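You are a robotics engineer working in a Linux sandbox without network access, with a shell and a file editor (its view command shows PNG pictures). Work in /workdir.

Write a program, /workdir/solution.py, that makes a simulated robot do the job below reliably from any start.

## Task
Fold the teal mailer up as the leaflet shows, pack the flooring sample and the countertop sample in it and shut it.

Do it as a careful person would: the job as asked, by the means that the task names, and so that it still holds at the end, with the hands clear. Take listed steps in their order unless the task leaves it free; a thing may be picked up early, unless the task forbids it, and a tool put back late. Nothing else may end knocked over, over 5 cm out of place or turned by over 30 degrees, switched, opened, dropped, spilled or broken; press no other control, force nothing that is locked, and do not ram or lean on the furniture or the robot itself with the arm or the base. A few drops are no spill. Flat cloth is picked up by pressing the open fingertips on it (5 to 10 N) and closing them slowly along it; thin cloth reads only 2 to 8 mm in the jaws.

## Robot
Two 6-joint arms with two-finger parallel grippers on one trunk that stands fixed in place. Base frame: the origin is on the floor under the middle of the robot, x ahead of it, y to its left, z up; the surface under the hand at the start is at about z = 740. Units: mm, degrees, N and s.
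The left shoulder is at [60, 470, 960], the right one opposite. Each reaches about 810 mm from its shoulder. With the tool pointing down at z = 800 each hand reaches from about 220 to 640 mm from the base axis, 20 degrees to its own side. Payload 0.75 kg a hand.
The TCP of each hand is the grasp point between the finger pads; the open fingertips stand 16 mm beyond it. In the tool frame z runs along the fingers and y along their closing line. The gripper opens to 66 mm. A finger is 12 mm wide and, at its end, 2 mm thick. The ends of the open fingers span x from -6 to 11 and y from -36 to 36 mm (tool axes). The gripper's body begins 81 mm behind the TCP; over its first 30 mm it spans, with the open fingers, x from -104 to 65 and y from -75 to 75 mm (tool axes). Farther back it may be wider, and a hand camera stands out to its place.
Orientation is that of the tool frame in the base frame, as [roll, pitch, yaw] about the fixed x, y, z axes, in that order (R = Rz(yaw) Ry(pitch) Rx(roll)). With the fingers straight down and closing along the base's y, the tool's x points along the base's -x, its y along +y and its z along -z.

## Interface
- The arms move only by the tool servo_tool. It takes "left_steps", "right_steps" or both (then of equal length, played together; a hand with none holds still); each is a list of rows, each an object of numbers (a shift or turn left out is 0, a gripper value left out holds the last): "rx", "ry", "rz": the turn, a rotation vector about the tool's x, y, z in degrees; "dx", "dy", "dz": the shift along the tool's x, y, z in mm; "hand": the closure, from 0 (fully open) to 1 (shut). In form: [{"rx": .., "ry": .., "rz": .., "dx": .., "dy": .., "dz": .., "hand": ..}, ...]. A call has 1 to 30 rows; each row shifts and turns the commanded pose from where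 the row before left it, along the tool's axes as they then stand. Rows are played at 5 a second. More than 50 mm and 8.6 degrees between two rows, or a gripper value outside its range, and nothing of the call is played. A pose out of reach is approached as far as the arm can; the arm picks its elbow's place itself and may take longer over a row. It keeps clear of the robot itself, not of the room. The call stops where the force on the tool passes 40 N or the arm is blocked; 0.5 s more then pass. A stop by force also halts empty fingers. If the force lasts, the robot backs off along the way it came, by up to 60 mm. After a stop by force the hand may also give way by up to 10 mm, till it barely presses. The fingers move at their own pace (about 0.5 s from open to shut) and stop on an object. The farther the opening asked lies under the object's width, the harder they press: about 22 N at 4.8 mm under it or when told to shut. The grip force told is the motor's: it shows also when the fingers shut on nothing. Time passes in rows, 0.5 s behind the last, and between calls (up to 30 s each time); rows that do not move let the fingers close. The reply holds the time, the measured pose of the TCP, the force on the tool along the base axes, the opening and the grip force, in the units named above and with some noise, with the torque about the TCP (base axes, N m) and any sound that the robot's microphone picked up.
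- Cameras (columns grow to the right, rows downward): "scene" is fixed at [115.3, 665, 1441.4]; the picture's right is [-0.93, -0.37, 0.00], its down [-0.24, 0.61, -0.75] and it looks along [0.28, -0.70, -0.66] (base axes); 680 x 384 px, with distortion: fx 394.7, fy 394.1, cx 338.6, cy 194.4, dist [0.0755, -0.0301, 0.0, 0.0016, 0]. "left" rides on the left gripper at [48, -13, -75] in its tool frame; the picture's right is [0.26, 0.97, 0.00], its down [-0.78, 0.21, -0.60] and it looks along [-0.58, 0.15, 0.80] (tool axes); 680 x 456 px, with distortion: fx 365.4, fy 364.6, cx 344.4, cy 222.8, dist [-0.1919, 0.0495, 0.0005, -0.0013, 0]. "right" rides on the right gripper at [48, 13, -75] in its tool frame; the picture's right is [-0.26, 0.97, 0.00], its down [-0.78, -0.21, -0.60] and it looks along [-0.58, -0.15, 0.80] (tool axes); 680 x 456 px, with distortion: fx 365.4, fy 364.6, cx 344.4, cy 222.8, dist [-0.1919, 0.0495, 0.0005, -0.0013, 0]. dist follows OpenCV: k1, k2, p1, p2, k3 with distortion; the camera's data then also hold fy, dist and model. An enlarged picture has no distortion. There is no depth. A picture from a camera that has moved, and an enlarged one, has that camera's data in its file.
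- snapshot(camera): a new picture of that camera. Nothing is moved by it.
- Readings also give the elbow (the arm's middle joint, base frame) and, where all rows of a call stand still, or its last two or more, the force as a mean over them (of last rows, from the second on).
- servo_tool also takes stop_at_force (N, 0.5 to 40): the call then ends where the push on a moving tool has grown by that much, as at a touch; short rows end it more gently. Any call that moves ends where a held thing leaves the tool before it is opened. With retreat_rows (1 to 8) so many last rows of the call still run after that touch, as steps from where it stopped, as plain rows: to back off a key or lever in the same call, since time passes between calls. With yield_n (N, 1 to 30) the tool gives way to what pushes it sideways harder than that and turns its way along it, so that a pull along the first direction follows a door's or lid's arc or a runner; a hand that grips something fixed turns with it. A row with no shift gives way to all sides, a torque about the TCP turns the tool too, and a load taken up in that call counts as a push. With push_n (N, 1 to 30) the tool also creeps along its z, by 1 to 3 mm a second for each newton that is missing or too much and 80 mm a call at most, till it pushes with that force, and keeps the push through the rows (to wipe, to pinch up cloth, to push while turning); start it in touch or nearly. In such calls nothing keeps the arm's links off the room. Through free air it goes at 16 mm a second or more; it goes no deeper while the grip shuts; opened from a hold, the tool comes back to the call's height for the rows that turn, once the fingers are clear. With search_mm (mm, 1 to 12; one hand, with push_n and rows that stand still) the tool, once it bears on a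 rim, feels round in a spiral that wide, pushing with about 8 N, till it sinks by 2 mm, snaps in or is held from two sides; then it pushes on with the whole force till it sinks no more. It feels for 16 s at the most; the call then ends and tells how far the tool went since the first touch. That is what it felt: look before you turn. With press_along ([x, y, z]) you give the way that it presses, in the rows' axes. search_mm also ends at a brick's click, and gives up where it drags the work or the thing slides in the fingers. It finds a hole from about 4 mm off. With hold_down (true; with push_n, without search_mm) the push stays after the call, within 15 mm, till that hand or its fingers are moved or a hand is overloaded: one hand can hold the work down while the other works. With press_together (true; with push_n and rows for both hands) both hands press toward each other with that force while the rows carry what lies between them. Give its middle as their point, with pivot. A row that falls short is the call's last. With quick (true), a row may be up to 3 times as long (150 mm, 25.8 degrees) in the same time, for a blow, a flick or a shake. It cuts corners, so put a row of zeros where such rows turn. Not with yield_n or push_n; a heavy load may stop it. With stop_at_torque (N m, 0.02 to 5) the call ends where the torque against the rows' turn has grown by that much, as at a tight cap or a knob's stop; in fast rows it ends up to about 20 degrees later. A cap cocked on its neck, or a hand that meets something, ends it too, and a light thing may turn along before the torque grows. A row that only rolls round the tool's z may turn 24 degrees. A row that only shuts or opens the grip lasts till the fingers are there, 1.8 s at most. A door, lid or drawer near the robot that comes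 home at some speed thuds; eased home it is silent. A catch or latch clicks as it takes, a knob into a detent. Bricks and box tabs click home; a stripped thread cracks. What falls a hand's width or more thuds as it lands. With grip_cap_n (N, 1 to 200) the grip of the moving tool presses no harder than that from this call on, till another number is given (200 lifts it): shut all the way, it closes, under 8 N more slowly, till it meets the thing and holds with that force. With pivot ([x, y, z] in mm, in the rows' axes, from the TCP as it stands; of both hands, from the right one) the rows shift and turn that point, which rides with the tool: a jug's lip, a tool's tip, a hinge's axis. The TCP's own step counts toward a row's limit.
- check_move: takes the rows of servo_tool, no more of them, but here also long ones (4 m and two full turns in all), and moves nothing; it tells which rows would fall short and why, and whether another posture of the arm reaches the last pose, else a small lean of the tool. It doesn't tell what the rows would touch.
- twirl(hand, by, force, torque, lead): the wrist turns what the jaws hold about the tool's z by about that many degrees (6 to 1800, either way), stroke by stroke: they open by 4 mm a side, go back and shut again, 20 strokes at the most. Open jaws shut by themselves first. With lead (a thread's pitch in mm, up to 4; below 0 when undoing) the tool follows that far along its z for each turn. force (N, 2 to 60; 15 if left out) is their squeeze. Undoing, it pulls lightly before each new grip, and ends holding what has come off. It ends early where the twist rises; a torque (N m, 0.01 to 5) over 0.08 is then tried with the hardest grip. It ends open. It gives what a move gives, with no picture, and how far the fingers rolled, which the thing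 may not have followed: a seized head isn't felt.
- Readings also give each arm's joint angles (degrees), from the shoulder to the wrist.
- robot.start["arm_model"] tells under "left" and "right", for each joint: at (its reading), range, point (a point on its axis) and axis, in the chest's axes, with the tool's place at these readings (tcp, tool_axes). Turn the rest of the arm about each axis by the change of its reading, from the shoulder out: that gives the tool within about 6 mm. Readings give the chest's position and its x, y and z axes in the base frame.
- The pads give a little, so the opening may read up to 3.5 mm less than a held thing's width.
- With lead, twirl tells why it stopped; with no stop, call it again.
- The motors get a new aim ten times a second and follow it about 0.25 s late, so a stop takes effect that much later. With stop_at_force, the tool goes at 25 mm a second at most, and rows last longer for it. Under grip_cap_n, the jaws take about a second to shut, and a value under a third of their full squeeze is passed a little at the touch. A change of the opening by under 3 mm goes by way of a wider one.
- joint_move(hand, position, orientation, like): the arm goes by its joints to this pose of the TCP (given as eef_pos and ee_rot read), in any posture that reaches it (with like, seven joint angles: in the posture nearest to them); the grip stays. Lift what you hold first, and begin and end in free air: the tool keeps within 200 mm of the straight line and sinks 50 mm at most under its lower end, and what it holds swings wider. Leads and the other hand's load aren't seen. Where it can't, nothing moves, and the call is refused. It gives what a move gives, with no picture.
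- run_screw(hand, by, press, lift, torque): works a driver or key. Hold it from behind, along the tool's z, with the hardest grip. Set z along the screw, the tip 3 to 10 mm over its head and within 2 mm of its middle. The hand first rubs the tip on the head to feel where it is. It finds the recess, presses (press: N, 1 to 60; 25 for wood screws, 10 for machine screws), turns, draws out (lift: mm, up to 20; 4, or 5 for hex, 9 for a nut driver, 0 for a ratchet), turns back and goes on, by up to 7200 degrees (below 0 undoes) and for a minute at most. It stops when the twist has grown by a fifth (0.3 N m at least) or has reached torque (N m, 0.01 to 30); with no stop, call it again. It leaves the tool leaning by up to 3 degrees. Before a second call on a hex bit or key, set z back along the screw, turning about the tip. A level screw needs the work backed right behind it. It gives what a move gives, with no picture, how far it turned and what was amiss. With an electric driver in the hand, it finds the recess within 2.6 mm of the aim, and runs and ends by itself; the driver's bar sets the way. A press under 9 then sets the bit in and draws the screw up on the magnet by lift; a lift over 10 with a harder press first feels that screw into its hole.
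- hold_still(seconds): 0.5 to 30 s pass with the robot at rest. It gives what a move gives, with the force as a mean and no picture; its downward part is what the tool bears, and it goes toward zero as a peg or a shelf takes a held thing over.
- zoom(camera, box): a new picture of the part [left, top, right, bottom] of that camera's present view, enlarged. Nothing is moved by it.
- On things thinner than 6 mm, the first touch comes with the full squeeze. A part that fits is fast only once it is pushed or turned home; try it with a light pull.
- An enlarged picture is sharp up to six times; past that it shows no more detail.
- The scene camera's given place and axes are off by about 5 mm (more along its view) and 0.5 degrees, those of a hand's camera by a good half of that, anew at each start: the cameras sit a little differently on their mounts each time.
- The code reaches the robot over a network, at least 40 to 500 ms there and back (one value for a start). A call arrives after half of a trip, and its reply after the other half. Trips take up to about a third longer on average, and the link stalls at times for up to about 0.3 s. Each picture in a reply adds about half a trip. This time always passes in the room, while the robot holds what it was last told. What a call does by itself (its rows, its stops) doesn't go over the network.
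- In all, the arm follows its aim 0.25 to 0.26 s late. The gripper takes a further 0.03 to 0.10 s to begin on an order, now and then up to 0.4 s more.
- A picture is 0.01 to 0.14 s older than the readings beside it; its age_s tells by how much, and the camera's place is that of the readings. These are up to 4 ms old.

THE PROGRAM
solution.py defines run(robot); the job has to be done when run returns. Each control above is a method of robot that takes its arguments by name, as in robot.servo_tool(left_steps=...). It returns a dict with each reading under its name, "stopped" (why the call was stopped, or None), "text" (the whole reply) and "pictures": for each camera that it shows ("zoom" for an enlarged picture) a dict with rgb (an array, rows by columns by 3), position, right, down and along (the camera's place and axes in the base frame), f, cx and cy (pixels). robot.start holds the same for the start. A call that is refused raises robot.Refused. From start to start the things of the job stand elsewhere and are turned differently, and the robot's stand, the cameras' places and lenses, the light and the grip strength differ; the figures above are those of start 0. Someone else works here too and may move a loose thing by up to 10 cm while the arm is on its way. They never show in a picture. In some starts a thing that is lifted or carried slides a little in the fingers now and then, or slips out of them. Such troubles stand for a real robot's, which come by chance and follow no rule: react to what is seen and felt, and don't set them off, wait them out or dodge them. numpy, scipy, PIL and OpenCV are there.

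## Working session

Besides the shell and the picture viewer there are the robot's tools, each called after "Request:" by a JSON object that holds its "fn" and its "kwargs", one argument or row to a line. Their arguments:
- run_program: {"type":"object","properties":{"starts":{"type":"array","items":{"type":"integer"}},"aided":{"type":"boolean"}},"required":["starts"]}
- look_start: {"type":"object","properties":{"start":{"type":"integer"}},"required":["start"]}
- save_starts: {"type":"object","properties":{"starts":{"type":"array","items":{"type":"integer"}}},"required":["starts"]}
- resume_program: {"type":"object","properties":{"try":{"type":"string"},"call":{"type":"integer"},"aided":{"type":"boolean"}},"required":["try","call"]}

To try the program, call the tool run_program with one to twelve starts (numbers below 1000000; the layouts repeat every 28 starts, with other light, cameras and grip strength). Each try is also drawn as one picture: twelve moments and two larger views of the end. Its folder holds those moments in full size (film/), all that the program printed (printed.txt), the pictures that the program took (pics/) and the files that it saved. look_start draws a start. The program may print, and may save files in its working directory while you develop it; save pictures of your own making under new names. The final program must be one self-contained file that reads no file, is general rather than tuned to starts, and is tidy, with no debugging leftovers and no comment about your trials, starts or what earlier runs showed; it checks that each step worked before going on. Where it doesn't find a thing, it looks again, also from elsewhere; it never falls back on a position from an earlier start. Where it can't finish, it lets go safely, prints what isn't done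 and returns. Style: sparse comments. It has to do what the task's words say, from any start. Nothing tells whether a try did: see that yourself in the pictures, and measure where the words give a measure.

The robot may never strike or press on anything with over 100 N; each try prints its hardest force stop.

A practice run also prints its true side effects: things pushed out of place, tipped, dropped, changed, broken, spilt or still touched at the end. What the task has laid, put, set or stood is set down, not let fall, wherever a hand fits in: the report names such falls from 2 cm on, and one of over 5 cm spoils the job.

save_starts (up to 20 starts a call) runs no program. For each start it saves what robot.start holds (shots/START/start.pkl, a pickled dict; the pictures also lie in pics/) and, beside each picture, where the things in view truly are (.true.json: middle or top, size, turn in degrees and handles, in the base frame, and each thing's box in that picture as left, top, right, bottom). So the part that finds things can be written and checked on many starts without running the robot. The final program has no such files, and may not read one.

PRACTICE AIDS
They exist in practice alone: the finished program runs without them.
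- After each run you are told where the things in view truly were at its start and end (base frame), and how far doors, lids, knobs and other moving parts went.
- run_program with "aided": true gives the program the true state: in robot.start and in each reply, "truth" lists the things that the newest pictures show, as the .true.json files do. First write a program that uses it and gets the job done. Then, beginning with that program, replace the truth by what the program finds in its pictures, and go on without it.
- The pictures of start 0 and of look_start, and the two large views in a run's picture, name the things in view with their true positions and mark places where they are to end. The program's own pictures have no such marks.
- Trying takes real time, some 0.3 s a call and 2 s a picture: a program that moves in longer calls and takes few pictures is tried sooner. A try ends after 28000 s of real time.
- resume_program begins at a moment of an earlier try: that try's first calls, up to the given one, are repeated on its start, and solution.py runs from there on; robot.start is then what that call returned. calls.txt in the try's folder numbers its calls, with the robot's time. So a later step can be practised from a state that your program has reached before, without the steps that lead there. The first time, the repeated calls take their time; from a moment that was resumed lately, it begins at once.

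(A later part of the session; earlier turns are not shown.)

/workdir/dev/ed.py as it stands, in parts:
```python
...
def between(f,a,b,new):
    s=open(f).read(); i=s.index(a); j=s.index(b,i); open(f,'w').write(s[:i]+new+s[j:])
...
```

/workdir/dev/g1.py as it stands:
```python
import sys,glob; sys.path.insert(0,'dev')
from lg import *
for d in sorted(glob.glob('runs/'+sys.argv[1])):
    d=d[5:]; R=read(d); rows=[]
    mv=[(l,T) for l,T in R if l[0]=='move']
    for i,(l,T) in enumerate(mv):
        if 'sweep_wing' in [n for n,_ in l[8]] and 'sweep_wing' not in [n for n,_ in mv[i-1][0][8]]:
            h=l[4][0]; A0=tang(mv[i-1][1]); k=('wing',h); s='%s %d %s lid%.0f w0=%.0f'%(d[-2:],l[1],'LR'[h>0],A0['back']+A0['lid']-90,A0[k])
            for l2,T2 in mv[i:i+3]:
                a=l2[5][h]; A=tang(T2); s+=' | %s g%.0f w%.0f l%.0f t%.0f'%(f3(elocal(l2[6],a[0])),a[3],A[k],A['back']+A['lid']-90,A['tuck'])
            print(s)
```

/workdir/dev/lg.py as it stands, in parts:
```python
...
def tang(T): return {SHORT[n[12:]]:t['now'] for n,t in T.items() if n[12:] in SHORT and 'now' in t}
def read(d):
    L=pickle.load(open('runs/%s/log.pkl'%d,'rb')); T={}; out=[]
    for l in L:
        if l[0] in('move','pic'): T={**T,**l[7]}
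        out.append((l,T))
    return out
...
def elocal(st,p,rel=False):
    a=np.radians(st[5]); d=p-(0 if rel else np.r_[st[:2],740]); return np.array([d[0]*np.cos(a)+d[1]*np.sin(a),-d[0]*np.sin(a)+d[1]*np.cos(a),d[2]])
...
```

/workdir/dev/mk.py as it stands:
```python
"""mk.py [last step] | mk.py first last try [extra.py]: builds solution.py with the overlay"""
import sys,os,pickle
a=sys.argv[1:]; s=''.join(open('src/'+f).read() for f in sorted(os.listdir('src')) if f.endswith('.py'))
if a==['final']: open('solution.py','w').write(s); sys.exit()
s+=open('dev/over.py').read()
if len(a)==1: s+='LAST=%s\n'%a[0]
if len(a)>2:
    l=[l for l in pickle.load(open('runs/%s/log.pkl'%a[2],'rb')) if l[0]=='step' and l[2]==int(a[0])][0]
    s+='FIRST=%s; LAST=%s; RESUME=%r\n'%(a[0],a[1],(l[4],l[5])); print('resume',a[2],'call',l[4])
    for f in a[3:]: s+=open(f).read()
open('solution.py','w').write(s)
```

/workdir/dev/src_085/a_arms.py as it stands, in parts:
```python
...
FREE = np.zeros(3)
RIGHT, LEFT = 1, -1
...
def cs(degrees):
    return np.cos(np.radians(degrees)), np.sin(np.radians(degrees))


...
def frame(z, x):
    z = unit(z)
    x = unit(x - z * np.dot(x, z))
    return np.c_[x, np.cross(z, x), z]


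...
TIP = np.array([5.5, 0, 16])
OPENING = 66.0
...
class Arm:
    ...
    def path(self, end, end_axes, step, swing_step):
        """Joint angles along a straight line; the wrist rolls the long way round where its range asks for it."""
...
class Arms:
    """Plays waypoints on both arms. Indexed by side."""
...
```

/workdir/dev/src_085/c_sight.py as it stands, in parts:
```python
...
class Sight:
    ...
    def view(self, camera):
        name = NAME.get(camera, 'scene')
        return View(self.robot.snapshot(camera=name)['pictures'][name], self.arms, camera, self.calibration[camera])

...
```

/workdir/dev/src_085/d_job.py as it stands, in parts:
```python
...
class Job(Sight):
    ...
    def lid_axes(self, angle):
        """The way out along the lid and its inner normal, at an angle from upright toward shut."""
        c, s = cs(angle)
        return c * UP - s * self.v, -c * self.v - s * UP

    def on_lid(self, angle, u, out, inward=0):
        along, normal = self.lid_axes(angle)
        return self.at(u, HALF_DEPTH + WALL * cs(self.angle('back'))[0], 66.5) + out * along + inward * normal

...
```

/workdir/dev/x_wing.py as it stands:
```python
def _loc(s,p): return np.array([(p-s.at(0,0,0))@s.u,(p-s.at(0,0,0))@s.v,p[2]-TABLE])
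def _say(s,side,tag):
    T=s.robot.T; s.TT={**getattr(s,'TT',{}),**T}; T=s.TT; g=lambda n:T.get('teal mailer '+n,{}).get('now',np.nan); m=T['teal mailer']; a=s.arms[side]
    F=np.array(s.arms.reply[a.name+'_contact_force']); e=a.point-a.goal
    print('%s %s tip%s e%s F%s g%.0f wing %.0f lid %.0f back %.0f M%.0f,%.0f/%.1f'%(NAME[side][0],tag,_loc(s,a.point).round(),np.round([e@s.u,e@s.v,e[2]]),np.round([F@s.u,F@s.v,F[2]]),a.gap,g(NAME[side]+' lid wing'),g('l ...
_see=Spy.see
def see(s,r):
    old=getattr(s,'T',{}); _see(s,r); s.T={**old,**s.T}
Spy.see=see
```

Request:
{"fn": "resume_program", "kwargs": {
  "try": "085_start92",
  "call": 686,
  "aided": true
}}

```text
start 92: the program ran to its end; ended at 1233 s after 38 calls; force stops 0; side effects: none; picture: runs/088_start92/film.png
truly, at the start (base frame, mm): teal mailer middle [297.0, -21.0, 741.0], turned -98.0 degrees; flooring sample middle [379.0, -299.0, 748.0], turned -175.0 degrees; teal mailer inside top [301.0, -21.0, 743.0], turned -98.0 degrees; countertop sample middle [347.0, 301.0, 748.0], turned 83.0 degrees; teal mailer right back ear middle [367.0, -147.0, 741.0], turned to 0.0 degrees (shut 90.0, open 0.0); teal mailer right lid wing middle [456.0, -152.0, 741.0], turned to 0.0 degrees (shut 90.0, open 0.0); teal mailer right wall top middle [273.0, -181.0, 741.0], turned to 0.0 degrees (shut 90.0, open 0.0); teal mailer right outer wall middle [278.0, -145.0, 741.0], turned to -0.0 degrees (shut 90.0, open 0.0); teal mailer right inner wall middle [268.0, -216.0, 741.0], turned to 0.0 degrees (shut 90.0, open 0.0); teal mailer back wall middle [385.0, -34.0, 741.0], turned to -0.0 degrees (shut 90.0, open 0.0); teal mailer lid middle [472.0, -47.0, 741.0], turned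 to -0.0 degrees (shut 90.0, open 0.0); teal mailer right front ear middle [193.0, -122.0, 741.0], turned to -0.0 degrees (shut 90.0, open 0.0); teal mailer left front ear middle [227.0, 106.0, 741.0], turned to -0.0 degrees (shut 90.0, open 0.0); teal mailer left outer wall middle [316.0, 104.0, 741.0], turned to -0.0 degrees (shut 90.0, open 0.0); teal mailer left wall top middle [321.0, 139.0, 741.0], turned to 0.0 degrees (shut 90.0, open 0.0); teal mailer tuck flap middle [554.0, -59.0, 741.0], turned to -0.0 degrees (shut 90.0, open 0.0)
truly, at the end (base frame, mm): teal mailer middle [345.0, 7.0, 741.0], turned -90.0 degrees; flooring sample middle [344.0, -2.0, 751.0], turned 91.0 degrees; teal mailer inside top [349.0, 7.0, 743.0], turned -90.0 degrees; countertop sample middle [348.0, 11.0, 767.0], turned 91.0 degrees; teal mailer left lid wing middle [398.0, 86.0, 866.0], turned to 96.3 degrees (shut 90.0, open 0.0); teal mailer right lid wing middle [398.0, -74.0, 866.0], turned to 92.0 degrees (shut 90.0, open 0.0); teal mailer left wall top middle [344.0, 97.0, 806.0], turned to 91.5 degrees (shut 90.0, open 0.0); model steps middle [295.0, 535.0, 748.0], turned -90.0 degrees; teal mailer right wall top middle [345.0, -84.0, 806.0], turned to 91.0 degrees (shut 90.0, open 0.0); model bed middle [210.0, 515.0, 753.0], turned -90.0 degrees; teal mailer left outer wall middle [344.0, 100.0, 774.0], turned to 89.5 degrees (shut 90.0, open 0.0); teal mailer left back ear middle [378.0, 97.0, 774.0], turned to 89.5 degrees (shut 90.0, open 0.0); teal mailer right outer wall middle [345.0, -87.0, 774.0], turned to 89.5 degrees (shut 90.0, open 0.0); teal mailer left front ear middle [311.0, 97.0, 774.0], turned to 89.5 degrees (shut 90.0, open 0.0); teal mailer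 left inner wall middle [344.0, 93.0, 774.0], turned to 87.9 degrees (shut 90.0, open 0.0); teal mailer right front ear middle [312.0, -84.0, 774.0], turned to 89.5 degrees (shut 90.0, open 0.0)
truly, parts that move: teal mailer right back ear turns from 90 (shut) to 0 (open) degrees: 0 at the start, 0 to 89.5 on the way, 89.5 at the end; teal mailer right lid wing turns from 90 (shut) to 0 (open) degrees: 0 at the start, 0 to 165.5 on the way, 92 at the end; teal mailer right wall top turns from 90 (shut) to 0 (open) degrees: 0 at the start, 0 to 91.1 on the way, 91 at the end; teal mailer right outer wall turns from 90 (shut) to 0 (open) degrees: -0 at the start, -0 to 89.6 on the way, 89.5 at the end; teal mailer right inner wall turns from 90 (shut) to 0 (open) degrees: 0 at the start, 0 to 88.4 on the way, 88.4 at the end; teal mailer back wall turns from 90 (shut) to 0 (open) degrees: -0 at the start, -0 to 86.5 on the way, 85.6 at the end; teal mailer lid turns from 90 (shut) to 0 (open) degrees: -0 at the start, -11.2 to -0 on the way, -11.2 at the end; teal mailer right front ear turns from 90 (shut) to 0 (open) degrees: -0 at the start, -0 to 89.5 on the way, 89.5 at the end
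r 90 tip[ 85.  62. 112.] e[ 3. -1. -7.] F[ 6. -6.  3.] g66 wing 87 lid -9 back 84 M344,6/-90.0
r 135 tip[ 60.  58. 112.] e[ 4. -1. -7.] F[ 6. -6.  3.] g39 wing 122 lid -11 back 84 M344,6/-89.0
r 171 tip[ 54.  67. 112.] e[ 5.  1. -6.] F[ 4. -4.  2.] g9 wing 166 lid -9 back 84 M344,7/-89.0
r end tip[148.  62. 147.] e[ 2. -3. -7.] F[-5.  7. -5.] g65 wing 95 lid -7 back 86 M344,7/-89.0
l 90 tip[-87.  61. 114.] e[-5.  1. -5.] F[-7. -5.  4.] g66 wing 87 lid -7 back 86 M344,7/-89.0
l 135 tip[-61.  56. 113.] e[-5. -1. -6.] F[-6. -5.  3.] g38 wing 127 lid -11 back 85 M344,7/-89.0
l 171 tip[-54.  66. 112.] e[-5.  3. -6.] F[-3. -5.  3.] g10 wing 167 lid -9 back 86 M345,6/-90.0
l end tip[-149.   61.  149.] e[-3. -2. -5.] F[ 3.  7. -5.] g66 wing 96 lid -9 back 86 M345,7/-90.0
real 172 t 1233
```

```bash
cd /workdir && cat > dev/x_w0.py <<'EOF'
_go=Arms.go
def go(s,side,*w,**k):
    _go(s,side,*w,**k)
    if sys._getframe(1).f_code.co_name=='sweep_wing': _say(SPY[0].job,side,'')
Arms.go=go
_until=Job.until
def until(s,what,action,done=None,tries=4):
    try: _until(s,what,action,done,1 if 'wing' in what else tries)
    except Failed as e: print(e)
Job.until=until
EOF
python3 dev/mk.py 15 16 085_start92 dev/x_wing.py dev/x_w0.py
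```

```text
resume 085_start92 call 686
```

Request:
{"fn": "resume_program", "kwargs": {
  "try": "085_start92",
  "call": 686,
  "aided": true
}}

```text
start 92: the program ran to its end; ended at 1235 s after 41 calls; force stops 0; side effects: none; picture: runs/089_start92/film.png
truly, at the start (base frame, mm): teal mailer middle [297.0, -21.0, 741.0], turned -98.0 degrees; flooring sample middle [379.0, -299.0, 748.0], turned -175.0 degrees; teal mailer inside top [301.0, -21.0, 743.0], turned -98.0 degrees; countertop sample middle [347.0, 301.0, 748.0], turned 83.0 degrees; teal mailer right back ear middle [367.0, -147.0, 741.0], turned to 0.0 degrees (shut 90.0, open 0.0); teal mailer right lid wing middle [456.0, -152.0, 741.0], turned to 0.0 degrees (shut 90.0, open 0.0); teal mailer right wall top middle [273.0, -181.0, 741.0], turned to 0.0 degrees (shut 90.0, open 0.0); teal mailer right outer wall middle [278.0, -145.0, 741.0], turned to -0.0 degrees (shut 90.0, open 0.0); teal mailer right inner wall middle [268.0, -216.0, 741.0], turned to 0.0 degrees (shut 90.0, open 0.0); teal mailer back wall middle [385.0, -34.0, 741.0], turned to -0.0 degrees (shut 90.0, open 0.0); teal mailer lid middle [472.0, -47.0, 741.0], turned to -0.0 degrees (shut 90.0, open 0.0); teal mailer right front ear middle [193.0, -122.0, 741.0], turned to -0.0 degrees (shut 90.0, open 0.0); teal mailer left front ear middle [227.0, 106.0, 741.0], turned to -0.0 degrees (shut 90.0, open 0.0); teal mailer left outer wall middle [316.0, 104.0, 741.0], turned to -0.0 degrees (shut 90.0, open 0.0); teal mailer left wall top middle [321.0, 139.0, 741.0], turned to 0.0 degrees (shut 90.0, open 0.0); teal mailer tuck flap middle [554.0, -59.0, 741.0], turned to -0.0 degrees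 (shut 90.0, open 0.0)
truly, at the end (base frame, mm): teal mailer middle [344.0, 7.0, 741.0], turned -89.0 degrees; flooring sample middle [343.0, -1.0, 751.0], turned 92.0 degrees; teal mailer inside top [348.0, 7.0, 743.0], turned -89.0 degrees; countertop sample middle [346.0, 12.0, 767.0], turned 92.0 degrees; teal mailer right lid wing middle [402.0, -85.0, 865.0], turned to 61.1 degrees (shut 90.0, open 0.0); teal mailer left lid wing middle [396.0, 88.0, 866.0], turned to 95.9 degrees (shut 90.0, open 0.0); teal mailer left wall top middle [342.0, 97.0, 806.0], turned to 91.4 degrees (shut 90.0, open 0.0); model steps middle [295.0, 535.0, 748.0], turned -90.0 degrees; teal mailer right wall top middle [346.0, -83.0, 806.0], turned to 90.9 degrees (shut 90.0, open 0.0); model bed middle [210.0, 515.0, 753.0], turned -90.0 degrees; teal mailer left outer wall middle [342.0, 100.0, 774.0], turned to 89.5 degrees (shut 90.0, open 0.0); teal mailer left back ear middle [376.0, 98.0, 775.0], turned to 89.5 degrees (shut 90.0, open 0.0); teal mailer left inner wall middle [342.0, 93.0, 774.0], turned to 88.0 degrees (shut 90.0, open 0.0); teal mailer left front ear middle [309.0, 96.0, 774.0], turned to 89.5 degrees (shut 90.0, open 0.0); teal mailer right outer wall middle [346.0, -87.0, 774.0], turned to 89.5 degrees (shut 90.0, open 0.0); teal mailer right back ear middle [380.0, -83.0, 775.0], turned to 89.5 degrees (shut 90.0, open 0.0)
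truly, parts that move: teal mailer right back ear turns from 90 (shut) to 0 (open) degrees: 0 at the start, 0 to 89.5 on the way, 89.5 at the end; teal mailer right lid wing turns from 90 (shut) to 0 (open) degrees: 0 at the start, 0 to 106.1 on the way, 61.1 at the end; teal mailer right wall top turns from 90 (shut) to 0 (open) degrees: 0 at the start, 0 to 91.1 on the way, 90.9 at the end; teal mailer right outer wall turns from 90 (shut) to 0 (open) degrees: -0 at the start, -0 to 89.6 on the way, 89.5 at the end; teal mailer right inner wall turns from 90 (shut) to 0 (open) degrees: 0 at the start, 0 to 88.5 on the way, 88.5 at the end; teal mailer back wall turns from 90 (shut) to 0 (open) degrees: -0 at the start, -0 to 85.9 on the way, 84.4 at the end; teal mailer lid turns from 90 (shut) to 0 (open) degrees: -0 at the start, -9.4 to 6.4 on the way, -9.4 at the end; teal mailer right front ear turns from 90 (shut) to 0 (open) degrees: -0 at the start, -0 to 89.5 on the way, 89.5 at the end
r  tip[115. 125.  99.] e[ 3. -3. -7.] F[ 4. -6.  3.] g66 wing 2 lid -13 back 84 M344,6/-89.0
r  tip[ 67.  66. 114.] e[10.  6. -5.] F[13. -6.  5.] g39 wing 99 lid -10 back 84 M349,13/-85.0
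r  tip[ 61.  74. 112.] e[12.  8. -7.] F[10. -3.  3.] g11 wing 106 lid 1 back 84 M351,17/-82.0
r  tip[147.  62. 146.] e[ 1. -3. -7.] F[-4.  8. -4.] g65 wing 61 lid 2 back 86 M349,15/-84.0
could not fold the right wing
l  tip[-116.  123.  101.] e[-4. -2. -5.] F[-3. -7.  4.] g65 wing 0 lid -9 back 86 M343,7/-88.0
l  tip[-60.  57. 114.] e[-4.  0. -6.] F[-6. -5.  3.] g38 wing 129 lid -10 back 85 M343,7/-88.0
l  tip[-55.  66. 113.] e[-5.  2. -6.] F[-4. -2.  3.] g10 wing 166 lid -9 back 85 M344,7/-89.0
l  tip[-149.   61.  148.] e[-3. -2. -6.] F[ 3.  6. -5.] g65 wing 96 lid -15 back 84 M344,7/-89.0
real 174 t 1235
```

```bash
cd /workdir; sed -i '$d' dev/x_w2.py && echo "VARIANT=dict(step=10,split=1,du=-5,dz=5)" > dev/x_v.py && python3 dev/mk.py 15 16 085_start92 dev/x_wing.py dev/x_w2.py dev/x_v.py
```

```text
resume 085_start92 call 686
```

Request:
{"fn": "resume_program", "kwargs": {
  "try": "085_start92",
  "call": 686,
  "aided": true
}}

```text
start 92: the program ran to its end; ended at 1234 s after 38 calls; force stops 0; side effects: none; picture: runs/090_start92/film.png
truly, at the start (base frame, mm): teal mailer middle [297.0, -21.0, 741.0], turned -98.0 degrees; flooring sample middle [379.0, -299.0, 748.0], turned -175.0 degrees; teal mailer inside top [301.0, -21.0, 743.0], turned -98.0 degrees; countertop sample middle [347.0, 301.0, 748.0], turned 83.0 degrees; teal mailer right back ear middle [367.0, -147.0, 741.0], turned to 0.0 degrees (shut 90.0, open 0.0); teal mailer right lid wing middle [456.0, -152.0, 741.0], turned to 0.0 degrees (shut 90.0, open 0.0); teal mailer right wall top middle [273.0, -181.0, 741.0], turned to 0.0 degrees (shut 90.0, open 0.0); teal mailer right outer wall middle [278.0, -145.0, 741.0], turned to -0.0 degrees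 (shut 90.0, open 0.0); teal mailer right inner wall middle [268.0, -216.0, 741.0], turned to 0.0 degrees (shut 90.0, open 0.0); teal mailer back wall middle [385.0, -34.0, 741.0], turned to -0.0 degrees (shut 90.0, open 0.0); teal mailer lid middle [472.0, -47.0, 741.0], turned to -0.0 degrees (shut 90.0, open 0.0); teal mailer right front ear middle [193.0, -122.0, 741.0], turned to -0.0 degrees (shut 90.0, open 0.0); teal mailer left front ear middle [227.0, 106.0, 741.0], turned to -0.0 degrees (shut 90.0, open 0.0); teal mailer left outer wall middle [316.0, 104.0, 741.0], turned to -0.0 degrees (shut 90.0, open 0.0); teal mailer left wall top middle [321.0, 139.0, 741.0], turned to 0.0 degrees (shut 90.0, open 0.0); teal mailer tuck flap middle [554.0, -59.0, 741.0], turned to -0.0 degrees (shut 90.0, open 0.0)
truly, at the end (base frame, mm): teal mailer middle [344.0, 8.0, 741.0], turned -89.0 degrees; flooring sample middle [343.0, 0.0, 751.0], turned 92.0 degrees; teal mailer inside top [348.0, 8.0, 743.0], turned -89.0 degrees; countertop sample middle [346.0, 13.0, 767.0], turned 91.0 degrees; teal mailer left lid wing middle [397.0, 87.0, 865.0], turned to 98.2 degrees (shut 90.0, open 0.0); teal mailer right lid wing middle [399.0, -72.0, 866.0], turned to 94.5 degrees (shut 90.0, open 0.0); teal mailer left wall top middle [343.0, 98.0, 806.0], turned to 91.5 degrees (shut 90.0, open 0.0); model steps middle [295.0, 535.0, 748.0], turned -90.0 degrees; teal mailer right wall top middle [345.0, -83.0, 806.0], turned to 91.0 degrees (shut 90.0, open 0.0); model bed middle [210.0, 515.0, 753.0], turned -90.0 degrees; teal mailer left outer wall middle [343.0, 101.0, 774.0], turned to 89.5 degrees (shut 90.0, open 0.0); teal mailer left back ear middle [377.0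, 98.0, 775.0], turned to 89.5 degrees (shut 90.0, open 0.0); teal mailer left inner wall middle [343.0, 94.0, 774.0], turned to 87.9 degrees (shut 90.0, open 0.0); teal mailer left front ear middle [310.0, 97.0, 774.0], turned to 89.5 degrees (shut 90.0, open 0.0); teal mailer right outer wall middle [345.0, -86.0, 774.0], turned to 89.5 degrees (shut 90.0, open 0.0); teal mailer right back ear middle [380.0, -82.0, 775.0], turned to 89.5 degrees (shut 90.0, open 0.0)
truly, parts that move: teal mailer right back ear turns from 90 (shut) to 0 (open) degrees: 0 at the start, 0 to 89.5 on the way, 89.5 at the end; teal mailer right lid wing turns from 90 (shut) to 0 (open) degrees: 0 at the start, 0 to 166.2 on the way, 94.5 at the end; teal mailer right wall top turns from 90 (shut) to 0 (open) degrees: 0 at the start, 0 to 91.1 on the way, 91 at the end; teal mailer right outer wall turns from 90 (shut) to 0 (open) degrees: -0 at the start, -0 to 89.6 on the way, 89.5 at the end; teal mailer right inner wall turns from 90 (shut) to 0 (open) degrees: 0 at the start, 0 to 88.4 on the way, 88.4 at the end; teal mailer back wall turns from 90 (shut) to 0 (open) degrees: -0 at the start, -0 to 86.2 on the way, 84.4 at the end; teal mailer lid turns from 90 (shut) to 0 (open) degrees: -0 at the start, -8.9 to 0.9 on the way, -8.9 at the end; teal mailer right front ear turns from 90 (shut) to 0 (open) degrees: -0 at the start, -0 to 89.5 on the way, 89.5 at the end
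r 90 tip[ 81.  62. 117.] e[ 4. -1. -7.] F[ 6. -6.  3.] g66 wing 93 lid -5 back 84 M344,6/-90.0
r 135 tip[ 55.  57. 117.] e[ 4. -2. -7.] F[ 7. -7.  4.] g38 wing 127 lid -9 back 84 M345,6/-89.0
r 171 tip[ 49.  67. 117.] e[ 5.  1. -6.] F[ 5. -4.  2.] g11 wing 166 lid -8 back 84 M345,7/-89.0
r end tip[143.  62. 152.] e[ 2. -3. -7.] F[-3.  8. -4.] g65 wing 96 lid -6 back 86 M345,7/-89.0
l 90 tip[-83.  61. 118.] e[-6.  1. -5.] F[-7. -5.  3.] g66 wing 95 lid -8 back 86 M343,9/-89.0
l 135 tip[-56.  58. 118.] e[-5.  0. -6.] F[-7. -7.  3.] g39 wing 131 lid -14 back 84 M343,8/-89.0
l 171 tip[-49.  67. 118.] e[-4.  3. -6.] F[-3. -3.  4.] g7 wing 172 lid -8 back 84 M344,8/-89.0
l end tip[-144.   62.  154.] e[-3. -2. -5.] F[ 4.  7. -4.] g65 wing 98 lid -8 back 84 M344,8/-89.0
real 162 t 1233
```

```bash
cd /workdir && cat > dev/g11.py <<'EOF'
import sys,glob; sys.path.insert(0,'dev')
from lg import *
np.set_printoptions(precision=0,suppress=True,linewidth=200)
for pat in sys.argv[1:]:
  for d in sorted(glob.glob('runs/'+pat)):
    d=d[5:]; mv=[(l,T) for l,T in read(d) if l[0]=='move']
    for i,(l,T) in enumerate(mv):
        w=[(n,k) for n,k in l[8] if n=='sweep_wing']
        if w and abs(l[5][l[4][0]][3]-38)<3 and abs(elocal(l[6],l[5][l[4][0]][0])[0])<90:
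            h=l[4][0]; A=tang(T); p=mv[i-1][0]; A0=tang(mv[i-1][1])
            print(d[:3],d[-2:],l[1],'LR'[h>0],'q',p[5][h][5],l[5][h][5],'state',np.round(p[6][:6],1).tolist(),'est back %.0f lid %.0f'%tuple(p[6][7:9]),'true %.0f %.0f'%(A0.get('back',0),A0.get('lid',0)),'-> w%.0f'%A.get(('wing',h),0))
EOF
python3 dev/g11.py 085_start92 089_start92 085_start62 085_start85; cat src/c_sight.py | sed -n 1,140p
```

```text
085 92 700 R q [22. 39. 95. 80. 56. 60.] [ 31.  33. 105.  89.  48.  58.] state [337.9, 1.8, 740.6, -0.2, -0.1, -89.8] est back 83 lid -5 true 84 -8 -> w99
085 92 723 R q [23. 39. 95. 79. 56. 61.] [ 32.  33. 105.  89.  48.  57.] state [338.9, 3.7, 740.7, -0.0, -0.4, -89.4] est back 85 lid -5 true 86 -6 -> w99
085 92 746 R q [23. 41. 91. 78. 58. 62.] [ 32.  35. 101.  86.  50.  60.] state [339.5, 10.5, 740.4, 0.1, -0.3, -87.2] est back 85 lid -5 true 86 -6 -> w49
085 92 768 R q [24. 42. 89. 77. 58. 63.] [ 34.  35. 101.  86.  50.  60.] state [340.3, 13.4, 740.3, 0.3, -0.5, -86.2] est back 88 lid -2 true 90 -5 -> w124
085 92 787 L q [ 20.  34. 107.  84.  51.  55.] [ 31.  28. 114.  95.  44.  52.] state [340.1, 13.3, 740.2, 0.8, 0.1, -85.7] est back 87 lid -9 true 90 -11 -> w20
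085 92 841 L q [21. 39. 96. 77. 55. 61.] [ 31.  32. 106.  88.  47.  58.] state [342.5, 0.0, 740.2, -0.1, 0.1, -90.5] est back 83 lid -0 true 84 -2 -> w19
085 92 864 L q [23. 38. 98. 78. 55. 60.] [ 33.  31. 107.  88.  47.  56.] state [330.1, -4.1, 740.3, 0.1, 0.3, -92.1] est back 89 lid -0 true 91 -3 -> w20
085 92 905 L q [22. 38. 98. 79. 54. 59.] [ 33.  31. 108.  90.  46.  56.] state [336.5, -2.5, 740.2, -0.2, 0.3, -89.7] est back 86 lid 1 true 87 -1 -> w20
089 92 697 R q [22. 39. 95. 80. 56. 60.] [ 32.  32. 105.  89.  48.  58.] state [339.3, 2.3, 740.4, -0.2, -0.2, -89.9] est back 84 lid -6 true 84 -7 -> w99
089 92 720 L q [ 21.  37. 101.  80.  53.  58.] [ 32.  31. 110.  91.  45.  55.] state [342.1, 4.5, 739.9, 0.1, 0.4, -88.5] est back 86 lid -5 true 86 -5 -> w129
085 62 769 R q [23. 40. 94. 78. 57. 64.] [ 33.  34. 103.  88.  49.  61.] state [335.1, 4.8, 740.9, -0.2, 0.1, -90.0] est back 84 lid -10 true 84 -10 -> w128
085 62 787 L q [ 21.  36. 103.  81.  53.  54.] [ 32.  29. 112.  92.  45.  51.] state [337.7, 8.2, 739.4, -0.4, 0.6, -88.7] est back 89 lid -21 true 84 -16 -> w99
085 62 810 L q [22. 38. 97. 78. 55. 57.] [ 32.  32. 107.  88.  47.  54.] state [341.1, 3.0, 740.0, 0.1, 0.4, -90.9] est back 86 lid -7 true 86 -7 -> w125
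085 62 916 R q [23. 42. 90. 77. 57. 66.] [ 30.  34. 101.  86.  49.  63.] state [340.1, 9.5, 740.8, -0.0, -0.0, -89.3] est back 83 lid 6 true 84 14 -> w105
085 62 935 L q [20. 37. 99. 80. 53. 56.] [ 31.  31. 109.  90.  46.  53.] state [350.8, 10.1, 739.6, -0.0, 0.5, -87.2] est back 82 lid 3 true 84 -1 -> w126
085 85 676 R q [ 23.  36. 100.  78.  53.  56.] [ 34.  30. 110.  89.  46.  53.] state [335.5, 3.1, 739.8, -0.5, -0.7, -91.5] est back 85 lid -8 true 85 -10 -> w121
085 85 694 L q [20. 40. 93. 82. 59. 61.] [ 31.  33. 104.  91.  51.  58.] state [334.6, 2.5, 740.2, -0.1, -0.5, -91.3] est back 84 lid -9 true 86 -11 -> w132


# ---------------------------------------------------------------- keeping track of things

SCENE = 0
AHEAD = np.array([1.0, 0, 0])
# How far off a camera's mount (mm, degrees), an arm's joints (degrees) and its tool (mm) may be.
ERRORS = {SCENE: np.array([5, 5, 9, .5, .5, .5]),
          **dict.fromkeys(NAME, np.array([3, 3, 3, .35, .35, .35, 1.5, 1.5, 1.5, 3, 3, 3, 3, 5, 2]))}
# Poses that calibrate a hand: its place, the way it leans, by how much, and the side of its camera.
# Directions are (ahead, outward, up).
TOUR = (((-50, 70, 60), (0, 1), 0, (0, 1)), ((10, 60, 160), (0, 1), 15, (-1, 0)),
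        ((50, 130, 60), (0, 1), 0, (-1, 0)), ((70, 80, 90), (-1, 0), 25, (-1, 0)),
        ((60, 170, 80), (.5, 1), 45, (-1, 0)), ((70, 90, 140), (.3, 1), 60, (-1, 0)),
        ((40, 90, 140), (0, 1), 20, (-1, 0)), ((0, 30, 110), (0, 1), 28, (-.2, -1)),
        ((20, 100, 130), (0, 1), 10, (1, 1)), ((150, 80, 130), (0, 1), 25, (1, 0)))


def outward(side):
    return np.array([0.0, -side, 0])


def sided(side, ahead, out, up=0):
    return ahead * AHEAD + out * outward(side) + up * UP


def leaning(toward, degrees, camera):
    """Fingers down, the hand leaning over toward one direction, its camera on the side of another."""
    c, s = cs(degrees)
    return frame(-c * UP - s * unit(toward), np.asarray(camera, float))


def bent(state, angles):
    state = state.copy()
    for crease, angle in angles.items():
        state[MAILER.index[crease]] = angle
    return state


def anywhere(crease, expected, low, high):
    """Guesses for the angle of a crease, the expected one first."""
    return [{crease: angle} for angle in (expected, *range(low, high + 1, 10))]


class Sight:
    """The cameras' calibration and the mailer's state as last seen."""

    def __init__(self, robot):
        self.robot, self.arms = robot, Arms(robot)
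        self.calibration = {camera: np.zeros(len(spread)) for camera, spread in ERRORS.items()}
        self.state = np.r_[320, -20, TABLE, 0, 0, -90, np.zeros(len(MAILER.index))]
        self.scene = self.view(SCENE)

    def angle(self, crease):
        return self.state[MAILER.index[crease]]

    def view(self, camera):
        name = NAME.get(camera, 'scene')
        return View(self.robot.snapshot(camera=name)['pictures'][name], self.arms, camera, self.calibration[camera])

    def zoomed(self, shape, state):
        """The scene camera's view, enlarged around a thing."""
        pixels = self.scene.project(shape.edges(state, self.scene.eye)[0])[0]
        size = np.array(self.scene.clear.shape[::-1])
        low = np.clip(pixels.min(0) - 16, 0, size - 70)
        box = [int(k) for k in (*low, *np.clip(pixels.max(0) + 16, low + 60, size - 1))]
        picture = self.robot.zoom(camera='scene', box=box)['pictures']['zoom']
        return View(picture, self.arms, SCENE, self.calibration[SCENE])

    def rest(self, *sides, out=260, ahead=320):
        """Takes hands to the sides, from where their cameras see the mailer."""
        for side in sides:
            self.arms[side].tip = TIP
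        self.arms.together({side: [(sided(side, ahead, out, TABLE + 170), leaning(AHEAD, 0, outward(side)), OPENING, FREE)]
                            for side in sides}, swing=7, rest=1)

    def stand_back(self, *sides):
        """Takes hands to where their cameras see the mailer with its lid up."""
        for side in sides:
            self.arms[side].tip = TIP
        self.arms.together({side: [(sided(side, self.state[0] + 10, 335, TABLE + 220), leaning(outward(side), 24, outward(side)),
                                    OPENING, FREE)] for side in sides}, swing=7, rest=1)

    def outline(self, view):
        """The flat blank's outline in the view of a camera that is not yet calibrated."""
        state = search(MAILER, [view], self.state, grid(48, 48, 6), range(-12, 13, 3), 8)
        loose = abs(view.side)
        return track(MAILER, [view], state, np.r_[20, 20, 8 * loose, 3 * loose, 3 * loose, 8, np.zeros(len(state) - 6)])

    def find_blank(self):
        for out, ahead in ((260, 320), (180, 420), (340, 280)):
            self.rest(LEFT, RIGHT, out=out, ahead=ahead)
            views = [self.view(camera) for camera in ERRORS]
            self.state[[0, 1, 5]] = 320, -20, -90
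            self.state = search(MAILER, views, self.state, grid(156, 228, 12), range(-66, 67, 6), 12)
            if sum(fit.hits > 60 and fit.share > .7 for fit in map(self.outline, views)) > 1:
                return
        raise Failed('the mailer was not found')

    def tour(self):
        """Views of the blank from many postures of both arms, or None if it was moved meanwhile."""
        middle = np.r_[np.clip(self.state[:2], (290, -50), (340, 50)), TABLE]
        views = [self.zoomed(MAILER, self.state), self.view(LEFT), self.view(RIGHT)]
        for side in NAME:
            for place, toward, degrees, camera in TOUR:
                axes = leaning(sided(side, *toward), degrees, sided(side, *camera))
                self.arms.go(side, (middle + sided(side, *place), axes), swing=7, rest=2)
                views.append(self.view(side))
            self.rest(side)
        views.append(self.zoomed(MAILER, self.state))
        first, last = self.outline(views[0]), self.outline(views[-1])
        return views if np.abs(first.state - last.state).max() < 5 else None

    def adjust(self, matches, scales):
        """Finds the cameras' and arms' errors, with the blank's place, that explain all the outlines seen."""
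        cuts = np.cumsum([6, *map(len, ERRORS.values())])[:-1]

        def misses(x):
            place, *errors = np.split(x, cuts)
            state, errors = np.r_[place, self.state[6:]], dict(zip(ERRORS, errors))
            return np.concatenate([m.misses(MAILER, state, m.view.corrected(errors[m.view.side])) for m in matches])

        spread = np.concatenate([(30, 30, 0, 0, 0, 10), *ERRORS.values()])
        x = np.concatenate([self.state[:6], *self.calibration.values()])
        prior = x * (np.arange(len(x)) < 6)
        for scale in scales:
            x = solve(misses, x, prior, spread, scale, 1)
        self.state[:6], *errors = np.split(x, cuts)
        self.calibration = dict(zip(ERRORS, errors))
        return np.median(np.abs(misses(x)))

    def calibrate(self):
        for _ in range(3):
            self.find_blank()
            views = self.tour()
            if views is None:
                continue
            self.adjust([fit.matches[0] for fit in map(self.outline, views) if fit.share > .7], (30, 10, 3, 1.5))
            for view in (*views, self.scene):
                view.pose = view.corrected(self.calibration[view.side])
```

```bash
cd /workdir && cat > dev/x_w3.py <<'EOF'
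_sweep=Job.sweep_wing
def sweep_wing(self, side):
    if side==RIGHT: _sweep(self,side); return _say(self,side,'end')
    self.arms[side].tip = TIP
    along, (c, s) = self.lid_axes(-5)[0], cs(60)
    axes = frame(-c * along - s * side * self.u, along)
    def at(t, gap=OPENING, back=0):
        u, inward = np.interp(t, (35, 75, 150, 171), (42, 37, 36, 33)) * np.array(cs(t))
        out = np.interp(t, (35, 75), (45, 52))
        return self.on_lid(-5, side * (81.8 + u), out, inward + 2 - gap / 2) - back * axes[:, 2], axes, gap
    self.arms.go(side, (*at(-45, back=70), FREE), at(-45), swing=7); _say(self,side,-45)
    for t in (-5,15,30,45,60,90):
        self.arms.go(side,*[at(k) for k in ((-25,t) if t==-5 else (75,t) if t==90 else (t,))],step=10); _say(self,side,t)
        if t in (15,45,60): self.view(side)
    self.arms.go(side, *[at(t, 37 * cs(t)[1] + 12) for t in (105, 120, 135)], step=4); _say(self,side,135)
    self.arms.go(side, at(150, 24), at(163, 15), at(171, 10), rest=25)
    self.arms.go(side, at(160, 22), at(140, 38), at(120, 52), at(100, 62), at(85, back=70), step=15); _say(self,side,'end')
Job.sweep_wing=sweep_wing
_until=Job.until
def until(s,what,action,done=None,tries=4):
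    try: _until(s,what,action,done,1 if 'left wing' in what else tries)
    except Failed as e: print(e)
Job.until=until
EOF
python3 dev/mk.py 15 16 085_start92 dev/x_wing.py dev/x_w3.py
```

```text
resume 085_start92 call 686
```

Request:
{"fn": "resume_program", "kwargs": {
  "try": "085_start92",
  "call": 686,
  "aided": true
}}

```text
start 92: the program ran to its end; ended at 1238 s after 45 calls; force stops 0; side effects: none; picture: runs/091_start92/film.png
truly, at the start (base frame, mm): teal mailer middle [297.0, -21.0, 741.0], turned -98.0 degrees; flooring sample middle [379.0, -299.0, 748.0], turned -175.0 degrees; teal mailer inside top [301.0, -21.0, 743.0], turned -98.0 degrees; countertop sample middle [347.0, 301.0, 748.0], turned 83.0 degrees; teal mailer right back ear middle [367.0, -147.0, 741.0], turned to 0.0 degrees (shut 90.0, open 0.0); teal mailer right lid wing middle [456.0, -152.0, 741.0], turned to 0.0 degrees (shut 90.0, open 0.0); teal mailer right wall top middle [273.0, -181.0, 741.0], turned to 0.0 degrees (shut 90.0, open 0.0); teal mailer right outer wall middle [278.0, -145.0, 741.0], turned to -0.0 degrees (shut 90.0, open 0.0); teal mailer right inner wall middle [268.0, -216.0, 741.0], turned to 0.0 degrees (shut 90.0, open 0.0); teal mailer back wall middle [385.0, -34.0, 741.0], turned to -0.0 degrees (shut 90.0, open 0.0); teal mailer lid middle [472.0, -47.0, 741.0], turned to -0.0 degrees (shut 90.0, open 0.0); teal mailer right front ear middle [193.0, -122.0, 741.0], turned to -0.0 degrees (shut 90.0, open 0.0); teal mailer left front ear middle [227.0, 106.0, 741.0], turned to -0.0 degrees (shut 90.0, open 0.0); teal mailer left outer wall middle [316.0, 104.0, 741.0], turned to -0.0 degrees (shut 90.0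, open 0.0); teal mailer left wall top middle [321.0, 139.0, 741.0], turned to 0.0 degrees (shut 90.0, open 0.0); teal mailer tuck flap middle [554.0, -59.0, 741.0], turned to -0.0 degrees (shut 90.0, open 0.0)
truly, at the end (base frame, mm): teal mailer middle [346.0, 8.0, 741.0], turned -89.0 degrees; flooring sample middle [345.0, 0.0, 751.0], turned 92.0 degrees; teal mailer inside top [350.0, 8.0, 743.0], turned -89.0 degrees; countertop sample middle [348.0, 13.0, 767.0], turned 91.0 degrees; teal mailer left lid wing middle [398.0, 90.0, 866.0], turned to 91.2 degrees (shut 90.0, open 0.0); teal mailer right lid wing middle [401.0, -73.0, 866.0], turned to 91.3 degrees (shut 90.0, open 0.0); teal mailer left wall top middle [345.0, 98.0, 806.0], turned to 91.5 degrees (shut 90.0, open 0.0); model steps middle [295.0, 535.0, 748.0], turned -90.0 degrees; teal mailer right wall top middle [348.0, -82.0, 806.0], turned to 91.0 degrees (shut 90.0, open 0.0); teal mailer left outer wall middle [345.0, 101.0, 774.0], turned to 89.6 degrees (shut 90.0, open 0.0); model bed middle [210.0, 515.0, 753.0], turned -90.0 degrees; teal mailer left back ear middle [378.0, 98.0, 774.0], turned to 89.5 degrees (shut 90.0, open 0.0); teal mailer left inner wall middle [345.0, 94.0, 774.0], turned to 87.8 degrees (shut 90.0, open 0.0); teal mailer left front ear middle [312.0, 97.0, 773.0], turned to 89.5 degrees (shut 90.0, open 0.0); teal mailer right outer wall middle [348.0, -86.0, 774.0], turned to 89.6 degrees (shut 90.0, open 0.0); teal mailer right front ear middle [315.0, -83.0, 773.0], turned to 89.5 degrees (shut 90.0, open 0.0)
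truly, parts that move: teal mailer right back ear turns from 90 (shut) to 0 (open) degrees: 0 at the start, 0 to 89.5 on the way, 89.5 at the end; teal mailer right lid wing turns from 90 (shut) to 0 (open) degrees: 0 at the start, 0 to 163.3 on the way, 91.3 at the end; teal mailer right wall top turns from 90 (shut) to 0 (open) degrees: 0 at the start, 0 to 91.1 on the way, 91 at the end; teal mailer right outer wall turns from 90 (shut) to 0 (open) degrees: -0 at the start, -0 to 89.6 on the way, 89.6 at the end; teal mailer right inner wall turns from 90 (shut) to 0 (open) degrees: 0 at the start, 0 to 88.4 on the way, 88.4 at the end; teal mailer back wall turns from 90 (shut) to 0 (open) degrees: -0 at the start, -0 to 86.4 on the way, 85.9 at the end; teal mailer lid turns from 90 (shut) to 0 (open) degrees: -0 at the start, -11.9 to 1.9 on the way, -11.9 at the end; teal mailer right front ear turns from 90 (shut) to 0 (open) degrees: -0 at the start, -0 to 89.5 on the way, 89.5 at the end
r end tip[148.  62. 146.] e[ 2. -3. -7.] F[-4.  6. -4.] g65 wing 93 lid -6 back 86 M345,8/-89.0
l -45 tip[-116.  124.  101.] e[-4. -2. -5.] F[-3. -7.  3.] g66 wing 0 lid -14 back 86 M346,8/-89.0
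l -5 tip[-127.   99.  103.] e[-4. -1. -5.] F[ 4.  9. -6.] g66 wing 9 lid -14 back 86 M346,8/-89.0
l 15 tip[-127.   86.  104.] e[-5.  1. -6.] F[ 2. 10. -6.] g66 wing 16 lid -14 back 86 M346,8/-89.0
l 30 tip[-124.   77.  104.] e[-6.  1. -6.] F[ 2. 10. -7.] g66 wing 26 lid -14 back 86 M346,8/-89.0
l 45 tip[-117.   69.  106.] e[-6.  1. -7.] F[ 1.  9. -7.] g66 wing 42 lid -14 back 86 M346,8/-89.0
l 60 tip[-107.   63.  109.] e[-6.  0. -7.] F[-1.  7. -5.] g66 wing 57 lid -2 back 86 M346,8/-89.0
l 90 tip[-87.  61. 115.] e[-5.  1. -4.] F[-5. -5.  2.] g66 wing 87 lid -8 back 86 M346,8/-89.0
l 135 tip[-60.  56. 112.] e[-4. -1. -7.] F[-6. -5.  4.] g38 wing 126 lid -9 back 86 M346,8/-89.0
l end tip[-149.   61.  148.] e[-3. -2. -6.] F[ 3.  7. -4.] g65 wing 91 lid -9 back 86 M346,8/-89.0
real 173 t 1237
```

```bash
cd /workdir; python3 dev/g1.py '084_*' | awk '{print}' | grep -v "w0=9\|w0=10\|w0=8" | cut -c1-110
```

```text
56 754 R lid-14 w0=0 | 111,133,107 g64 w0 l-14 t61 | 60,63,115 g37 w123 l-12 t61 | 52,70,114 g10 w166 l-10 t61
56 772 L lid-17 w0=0 | -112,133,111 g66 w2 l-17 t61 | -58,63,118 g37 w130 l-14 t61 | -51,71,117 g10 w168 l-11 
60 704 R lid-17 w0=0 | 111,131,113 g64 w0 l-17 t66 | 58,60,117 g37 w127 l-13 t66 | 50,67,116 g10 w167 l-12 t65
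60 722 L lid-16 w0=0 | -111,130,114 g66 w3 l-17 t65 | -57,60,121 g38 w128 l-12 t65 | -52,68,120 g10 w166 l-7 t
62 804 R lid-17 w0=0 | 112,132,108 g64 w0 l-17 t66 | 61,67,116 g37 w18 l20 t65 | 51,71,115 g10 w19 l10 t65
62 826 R lid-2 w0=14 | 133,131,120 g65 w14 l-2 t54 | 113,129,108 g65 w14 l-2 t54 | 65,68,115 g37 w22 l12 t54
62 867 R lid-2 w0=14 | 133,129,119 g65 w14 l-2 t53 | 113,128,107 g65 w14 l-2 t53 | 67,67,116 g37 w22 l10 t53
62 890 R lid-0 w0=14 | 131,125,120 g66 w14 l-0 t120 | 112,125,108 g66 w14 l-0 t120 | 64,62,115 g37 w17 l18 t12
63 667 R lid-15 w0=0 | 115,131,109 g66 w1 l-15 t62 | 60,62,114 g38 w126 l-11 t62 | 53,70,114 g10 w167 l-8 t62
63 685 L lid-18 w0=0 | -112,130,112 g65 w2 l-18 t62 | -59,58,118 g37 w129 l-11 t62 | -51,67,117 g11 w167 l-10 
66 718 R lid-15 w0=0 | 110,132,110 g64 w0 l-15 t65 | 58,65,118 g37 w17 l18 t64 | 49,69,117 g9 w14 l11 t64
66 763 R lid-2 w0=11 | 150,129,133 g65 w11 l-2 t52 | 109,127,109 g65 w11 l-2 t52 | 64,69,117 g36 w22 l13 t52
66 802 R lid-2 w0=11 | 130,127,121 g66 w11 l-2 t52 | 110,126,110 g66 w11 l-2 t52 | 65,69,116 g37 w22 l13 t52
69 699 R lid-14 w0=0 | 111,132,109 g64 w0 l-14 t61 | 62,67,117 g37 w18 l16 t61 | 49,69,116 g10 w15 l13 t61
69 744 R lid-3 w0=13 | 150,128,133 g66 w13 l-3 t50 | 111,125,110 g66 w13 l-3 t50 | 67,69,117 g36 w23 l13 t50
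69 767 R lid-2 w0=17 | 151,125,132 g65 w17 l-2 t50 | 112,122,109 g65 w17 l-2 t50 | 57,50,114 g37 w126 l-4 t51
69 786 L lid-6 w0=0 | -114,131,108 g64 w0 l-6 t51 | -64,66,116 g37 w19 l17 t51 | -52,68,115 g9 w17 l12 t51
69 808 L lid-0 w0=11 | -133,126,119 g65 w11 l-0 t50 | -113,125,108 g65 w11 l-0 t50 | -72,69,116 g36 w23 l11 t5
69 849 L lid-3 w0=18 | -132,129,120 g65 w18 l-3 t57 | -113,129,107 g65 w18 l-3 t57 | -68,70,116 g36 w22 l12 t5
69 872 L lid-2 w0=19 | -153,128,130 g64 w19 l-2 t50 | -113,126,107 g64 w19 l-2 t50 | -67,68,114 g36 w22 l14 t5
73 723 R lid-14 w0=0 | 113,131,110 g64 w0 l-14 t61 | 59,61,115 g38 w129 l-11 t61 | 52,69,114 g10 w166 l-10 t60
73 741 L lid-18 w0=0 | -112,128,109 g63 w2 l-18 t60 | -63,66,118 g36 w20 l20 t60 | -50,65,115 g9 w19 l12 t60
73 763 L lid-2 w0=13 | -132,120,121 g65 w13 l-2 t51 | -111,119,109 g65 w13 l-2 t51 | -69,66,117 g37 w23 l13 t5
73 804 L lid-1 w0=18 | -132,120,122 g64 w18 l-1 t49 | -112,119,109 g64 w18 l-1 t49 | -58,48,114 g37 w126 l-2 t
76 703 R lid-17 w0=0 | 110,133,113 g66 w1 l-17 t66 | 61,66,120 g37 w18 l19 t62 | 48,69,119 g10 w17 l9 t62
76 725 R lid-2 w0=12 | 130,126,126 g65 w12 l-2 t54 | 110,124,112 g65 w12 l-2 t54 | 65,66,120 g37 w22 l14 t54
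76 748 R lid-2 w0=12 | 151,129,138 g65 w12 l-2 t53 | 111,128,114 g65 w12 l-2 t53 | 66,67,120 g37 w22 l13 t53
76 789 R lid-3 w0=12 | 129,125,126 g65 w12 l-3 t53 | 110,124,114 g65 w12 l-3 t53 | 63,61,119 g37 w19 l20 t53
78 706 R lid-16 w0=0 | 110,137,109 g64 w0 l-16 t66 | 58,67,117 g37 w18 l22 t66 | 49,72,116 g10 w14 l9 t64
81 720 R lid-14 w0=0 | 113,132,107 g66 w0 l-14 t62 | 63,68,116 g36 w20 l17 t62 | 51,69,115 g9 w17 l14 t62
81 742 R lid-2 w0=12 | 133,127,119 g64 w12 l-2 t51 | 113,126,108 g64 w12 l-2 t51 | 68,69,115 g37 w23 l13 t51
81 765 R lid-2 w0=16 | 153,126,132 g65 w16 l-2 t50 | 113,123,108 g65 w16 l-2 t50 | 67,67,116 g36 w22 l14 t50
81 806 R lid-2 w0=17 | 132,128,121 g65 w17 l-3 t54 | 113,126,109 g65 w17 l-3 t54 | 67,68,115 g36 w22 l13 t54
```

```bash
cd /workdir && python3 - <<'EOF'
import sys; sys.path.insert(0,'dev')
from ed import *
between(D,"        # At first the finger pushes near the lid's crease","        if self.arms[side].gap > 18:",'''        lid = self.angle('back') + self.angle('lid') - 90

        # The lid gives way under the first push, so the finger's arc leads it; then it keeps off the wing's edge.
        def at(t, gap=OPENING, back=0):
            u, inward = np.interp(t, (35, 75, 150, 171), (42, 37, 36, 33)) * np.array(cs(t))
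            angle, out = np.interp(t, (50, 85, 135), (lid + 13, lid + 8, -5)), np.interp(t, (35, 75), (45, 52))
            return self.on_lid(angle, side * (81.8 + u), out, inward + 2 - gap / 2) - back * axes[:, 2], axes, gap

        self.arms.go(side, (*at(-55, back=70), FREE), at(-55), swing=7)
        # The jaws stay wide till the other finger has passed behind the lid.
        self.arms.go(side, *map(at, range(-30, 121, 15)), step=6)
        self.arms.go(side, at(135, 42), at(150, 24), at(163, 15), at(171, 10), step=4, rest=25)
''')
EOF
sed -n '/def sweep_wing/,/def hold_rim/p' src/d_job.py; cat dev/ed.py
```

```text
    def sweep_wing(self, side):
        """Sweeps a wing round to the lid's inside and pinches its crease."""
        self.arms[side].tip = TIP
        along, (c, s) = self.lid_axes(-5)[0], cs(60)
        axes = frame(-c * along - s * side * self.u, along)

        lid = self.angle('back') + self.angle('lid') - 90

        # The lid gives way under the first push, so the finger's arc leads it; then it keeps off the wing's edge.
        def at(t, gap=OPENING, back=0):
            u, inward = np.interp(t, (35, 75, 150, 171), (42, 37, 36, 33)) * np.array(cs(t))
            angle, out = np.interp(t, (50, 85, 135), (lid + 13, lid + 8, -5)), np.interp(t, (35, 75), (45, 52))
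            return self.on_lid(angle, side * (81.8 + u), out, inward + 2 - gap / 2) - back * axes[:, 2], axes, gap

        self.arms.go(side, (*at(-55, back=70), FREE), at(-55), swing=7)
        # The jaws stay wide till the other finger has passed behind the lid.
        self.arms.go(side, *map(at, range(-30, 121, 15)), step=6)
        self.arms.go(side, at(135, 42), at(150, 24), at(163, 15), at(171, 10), step=4, rest=25)
        if self.arms[side].gap > 18:
            raise Failed('the wing jammed between the fingers')
        self.arms.go(side, at(160, 22), at(140, 38), at(120, 52), at(100, 62), at(85, back=70), step=15)

    def fold_wing(self, side):
        def action():
            self.bring(FOR_LID, 20)
            self.hold_front(-side, 10, 20)
            self.sweep_wing(side)
            self.arms.release(-side)
            self.state = bent(self.state, {('wing', side): 100})
            self.look_at_lid(-8, self.angle('tuck'))
            if self.angle(('wing', side)) < 85:
                raise Failed('the wing sprang back')

        self.until(f'fold the {NAME[side]} wing', action)

    def hold_rim(self):
def sub(f,old,new,count=1):
    s=open(f).read(); assert s.count(old)>=1,(f,old); assert count!=1 or s.count(old)==1,('many',old); open(f,'w').write(s.replace(old,new))
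def between(f,a,b,new):
    s=open(f).read(); i=s.index(a); j=s.index(b,i); open(f,'w').write(s[:i]+new+s[j:])
A='src/a_arms.py'; B='src/b_vision.py'; C='src/c_sight.py'; D='src/d_job.py'
```

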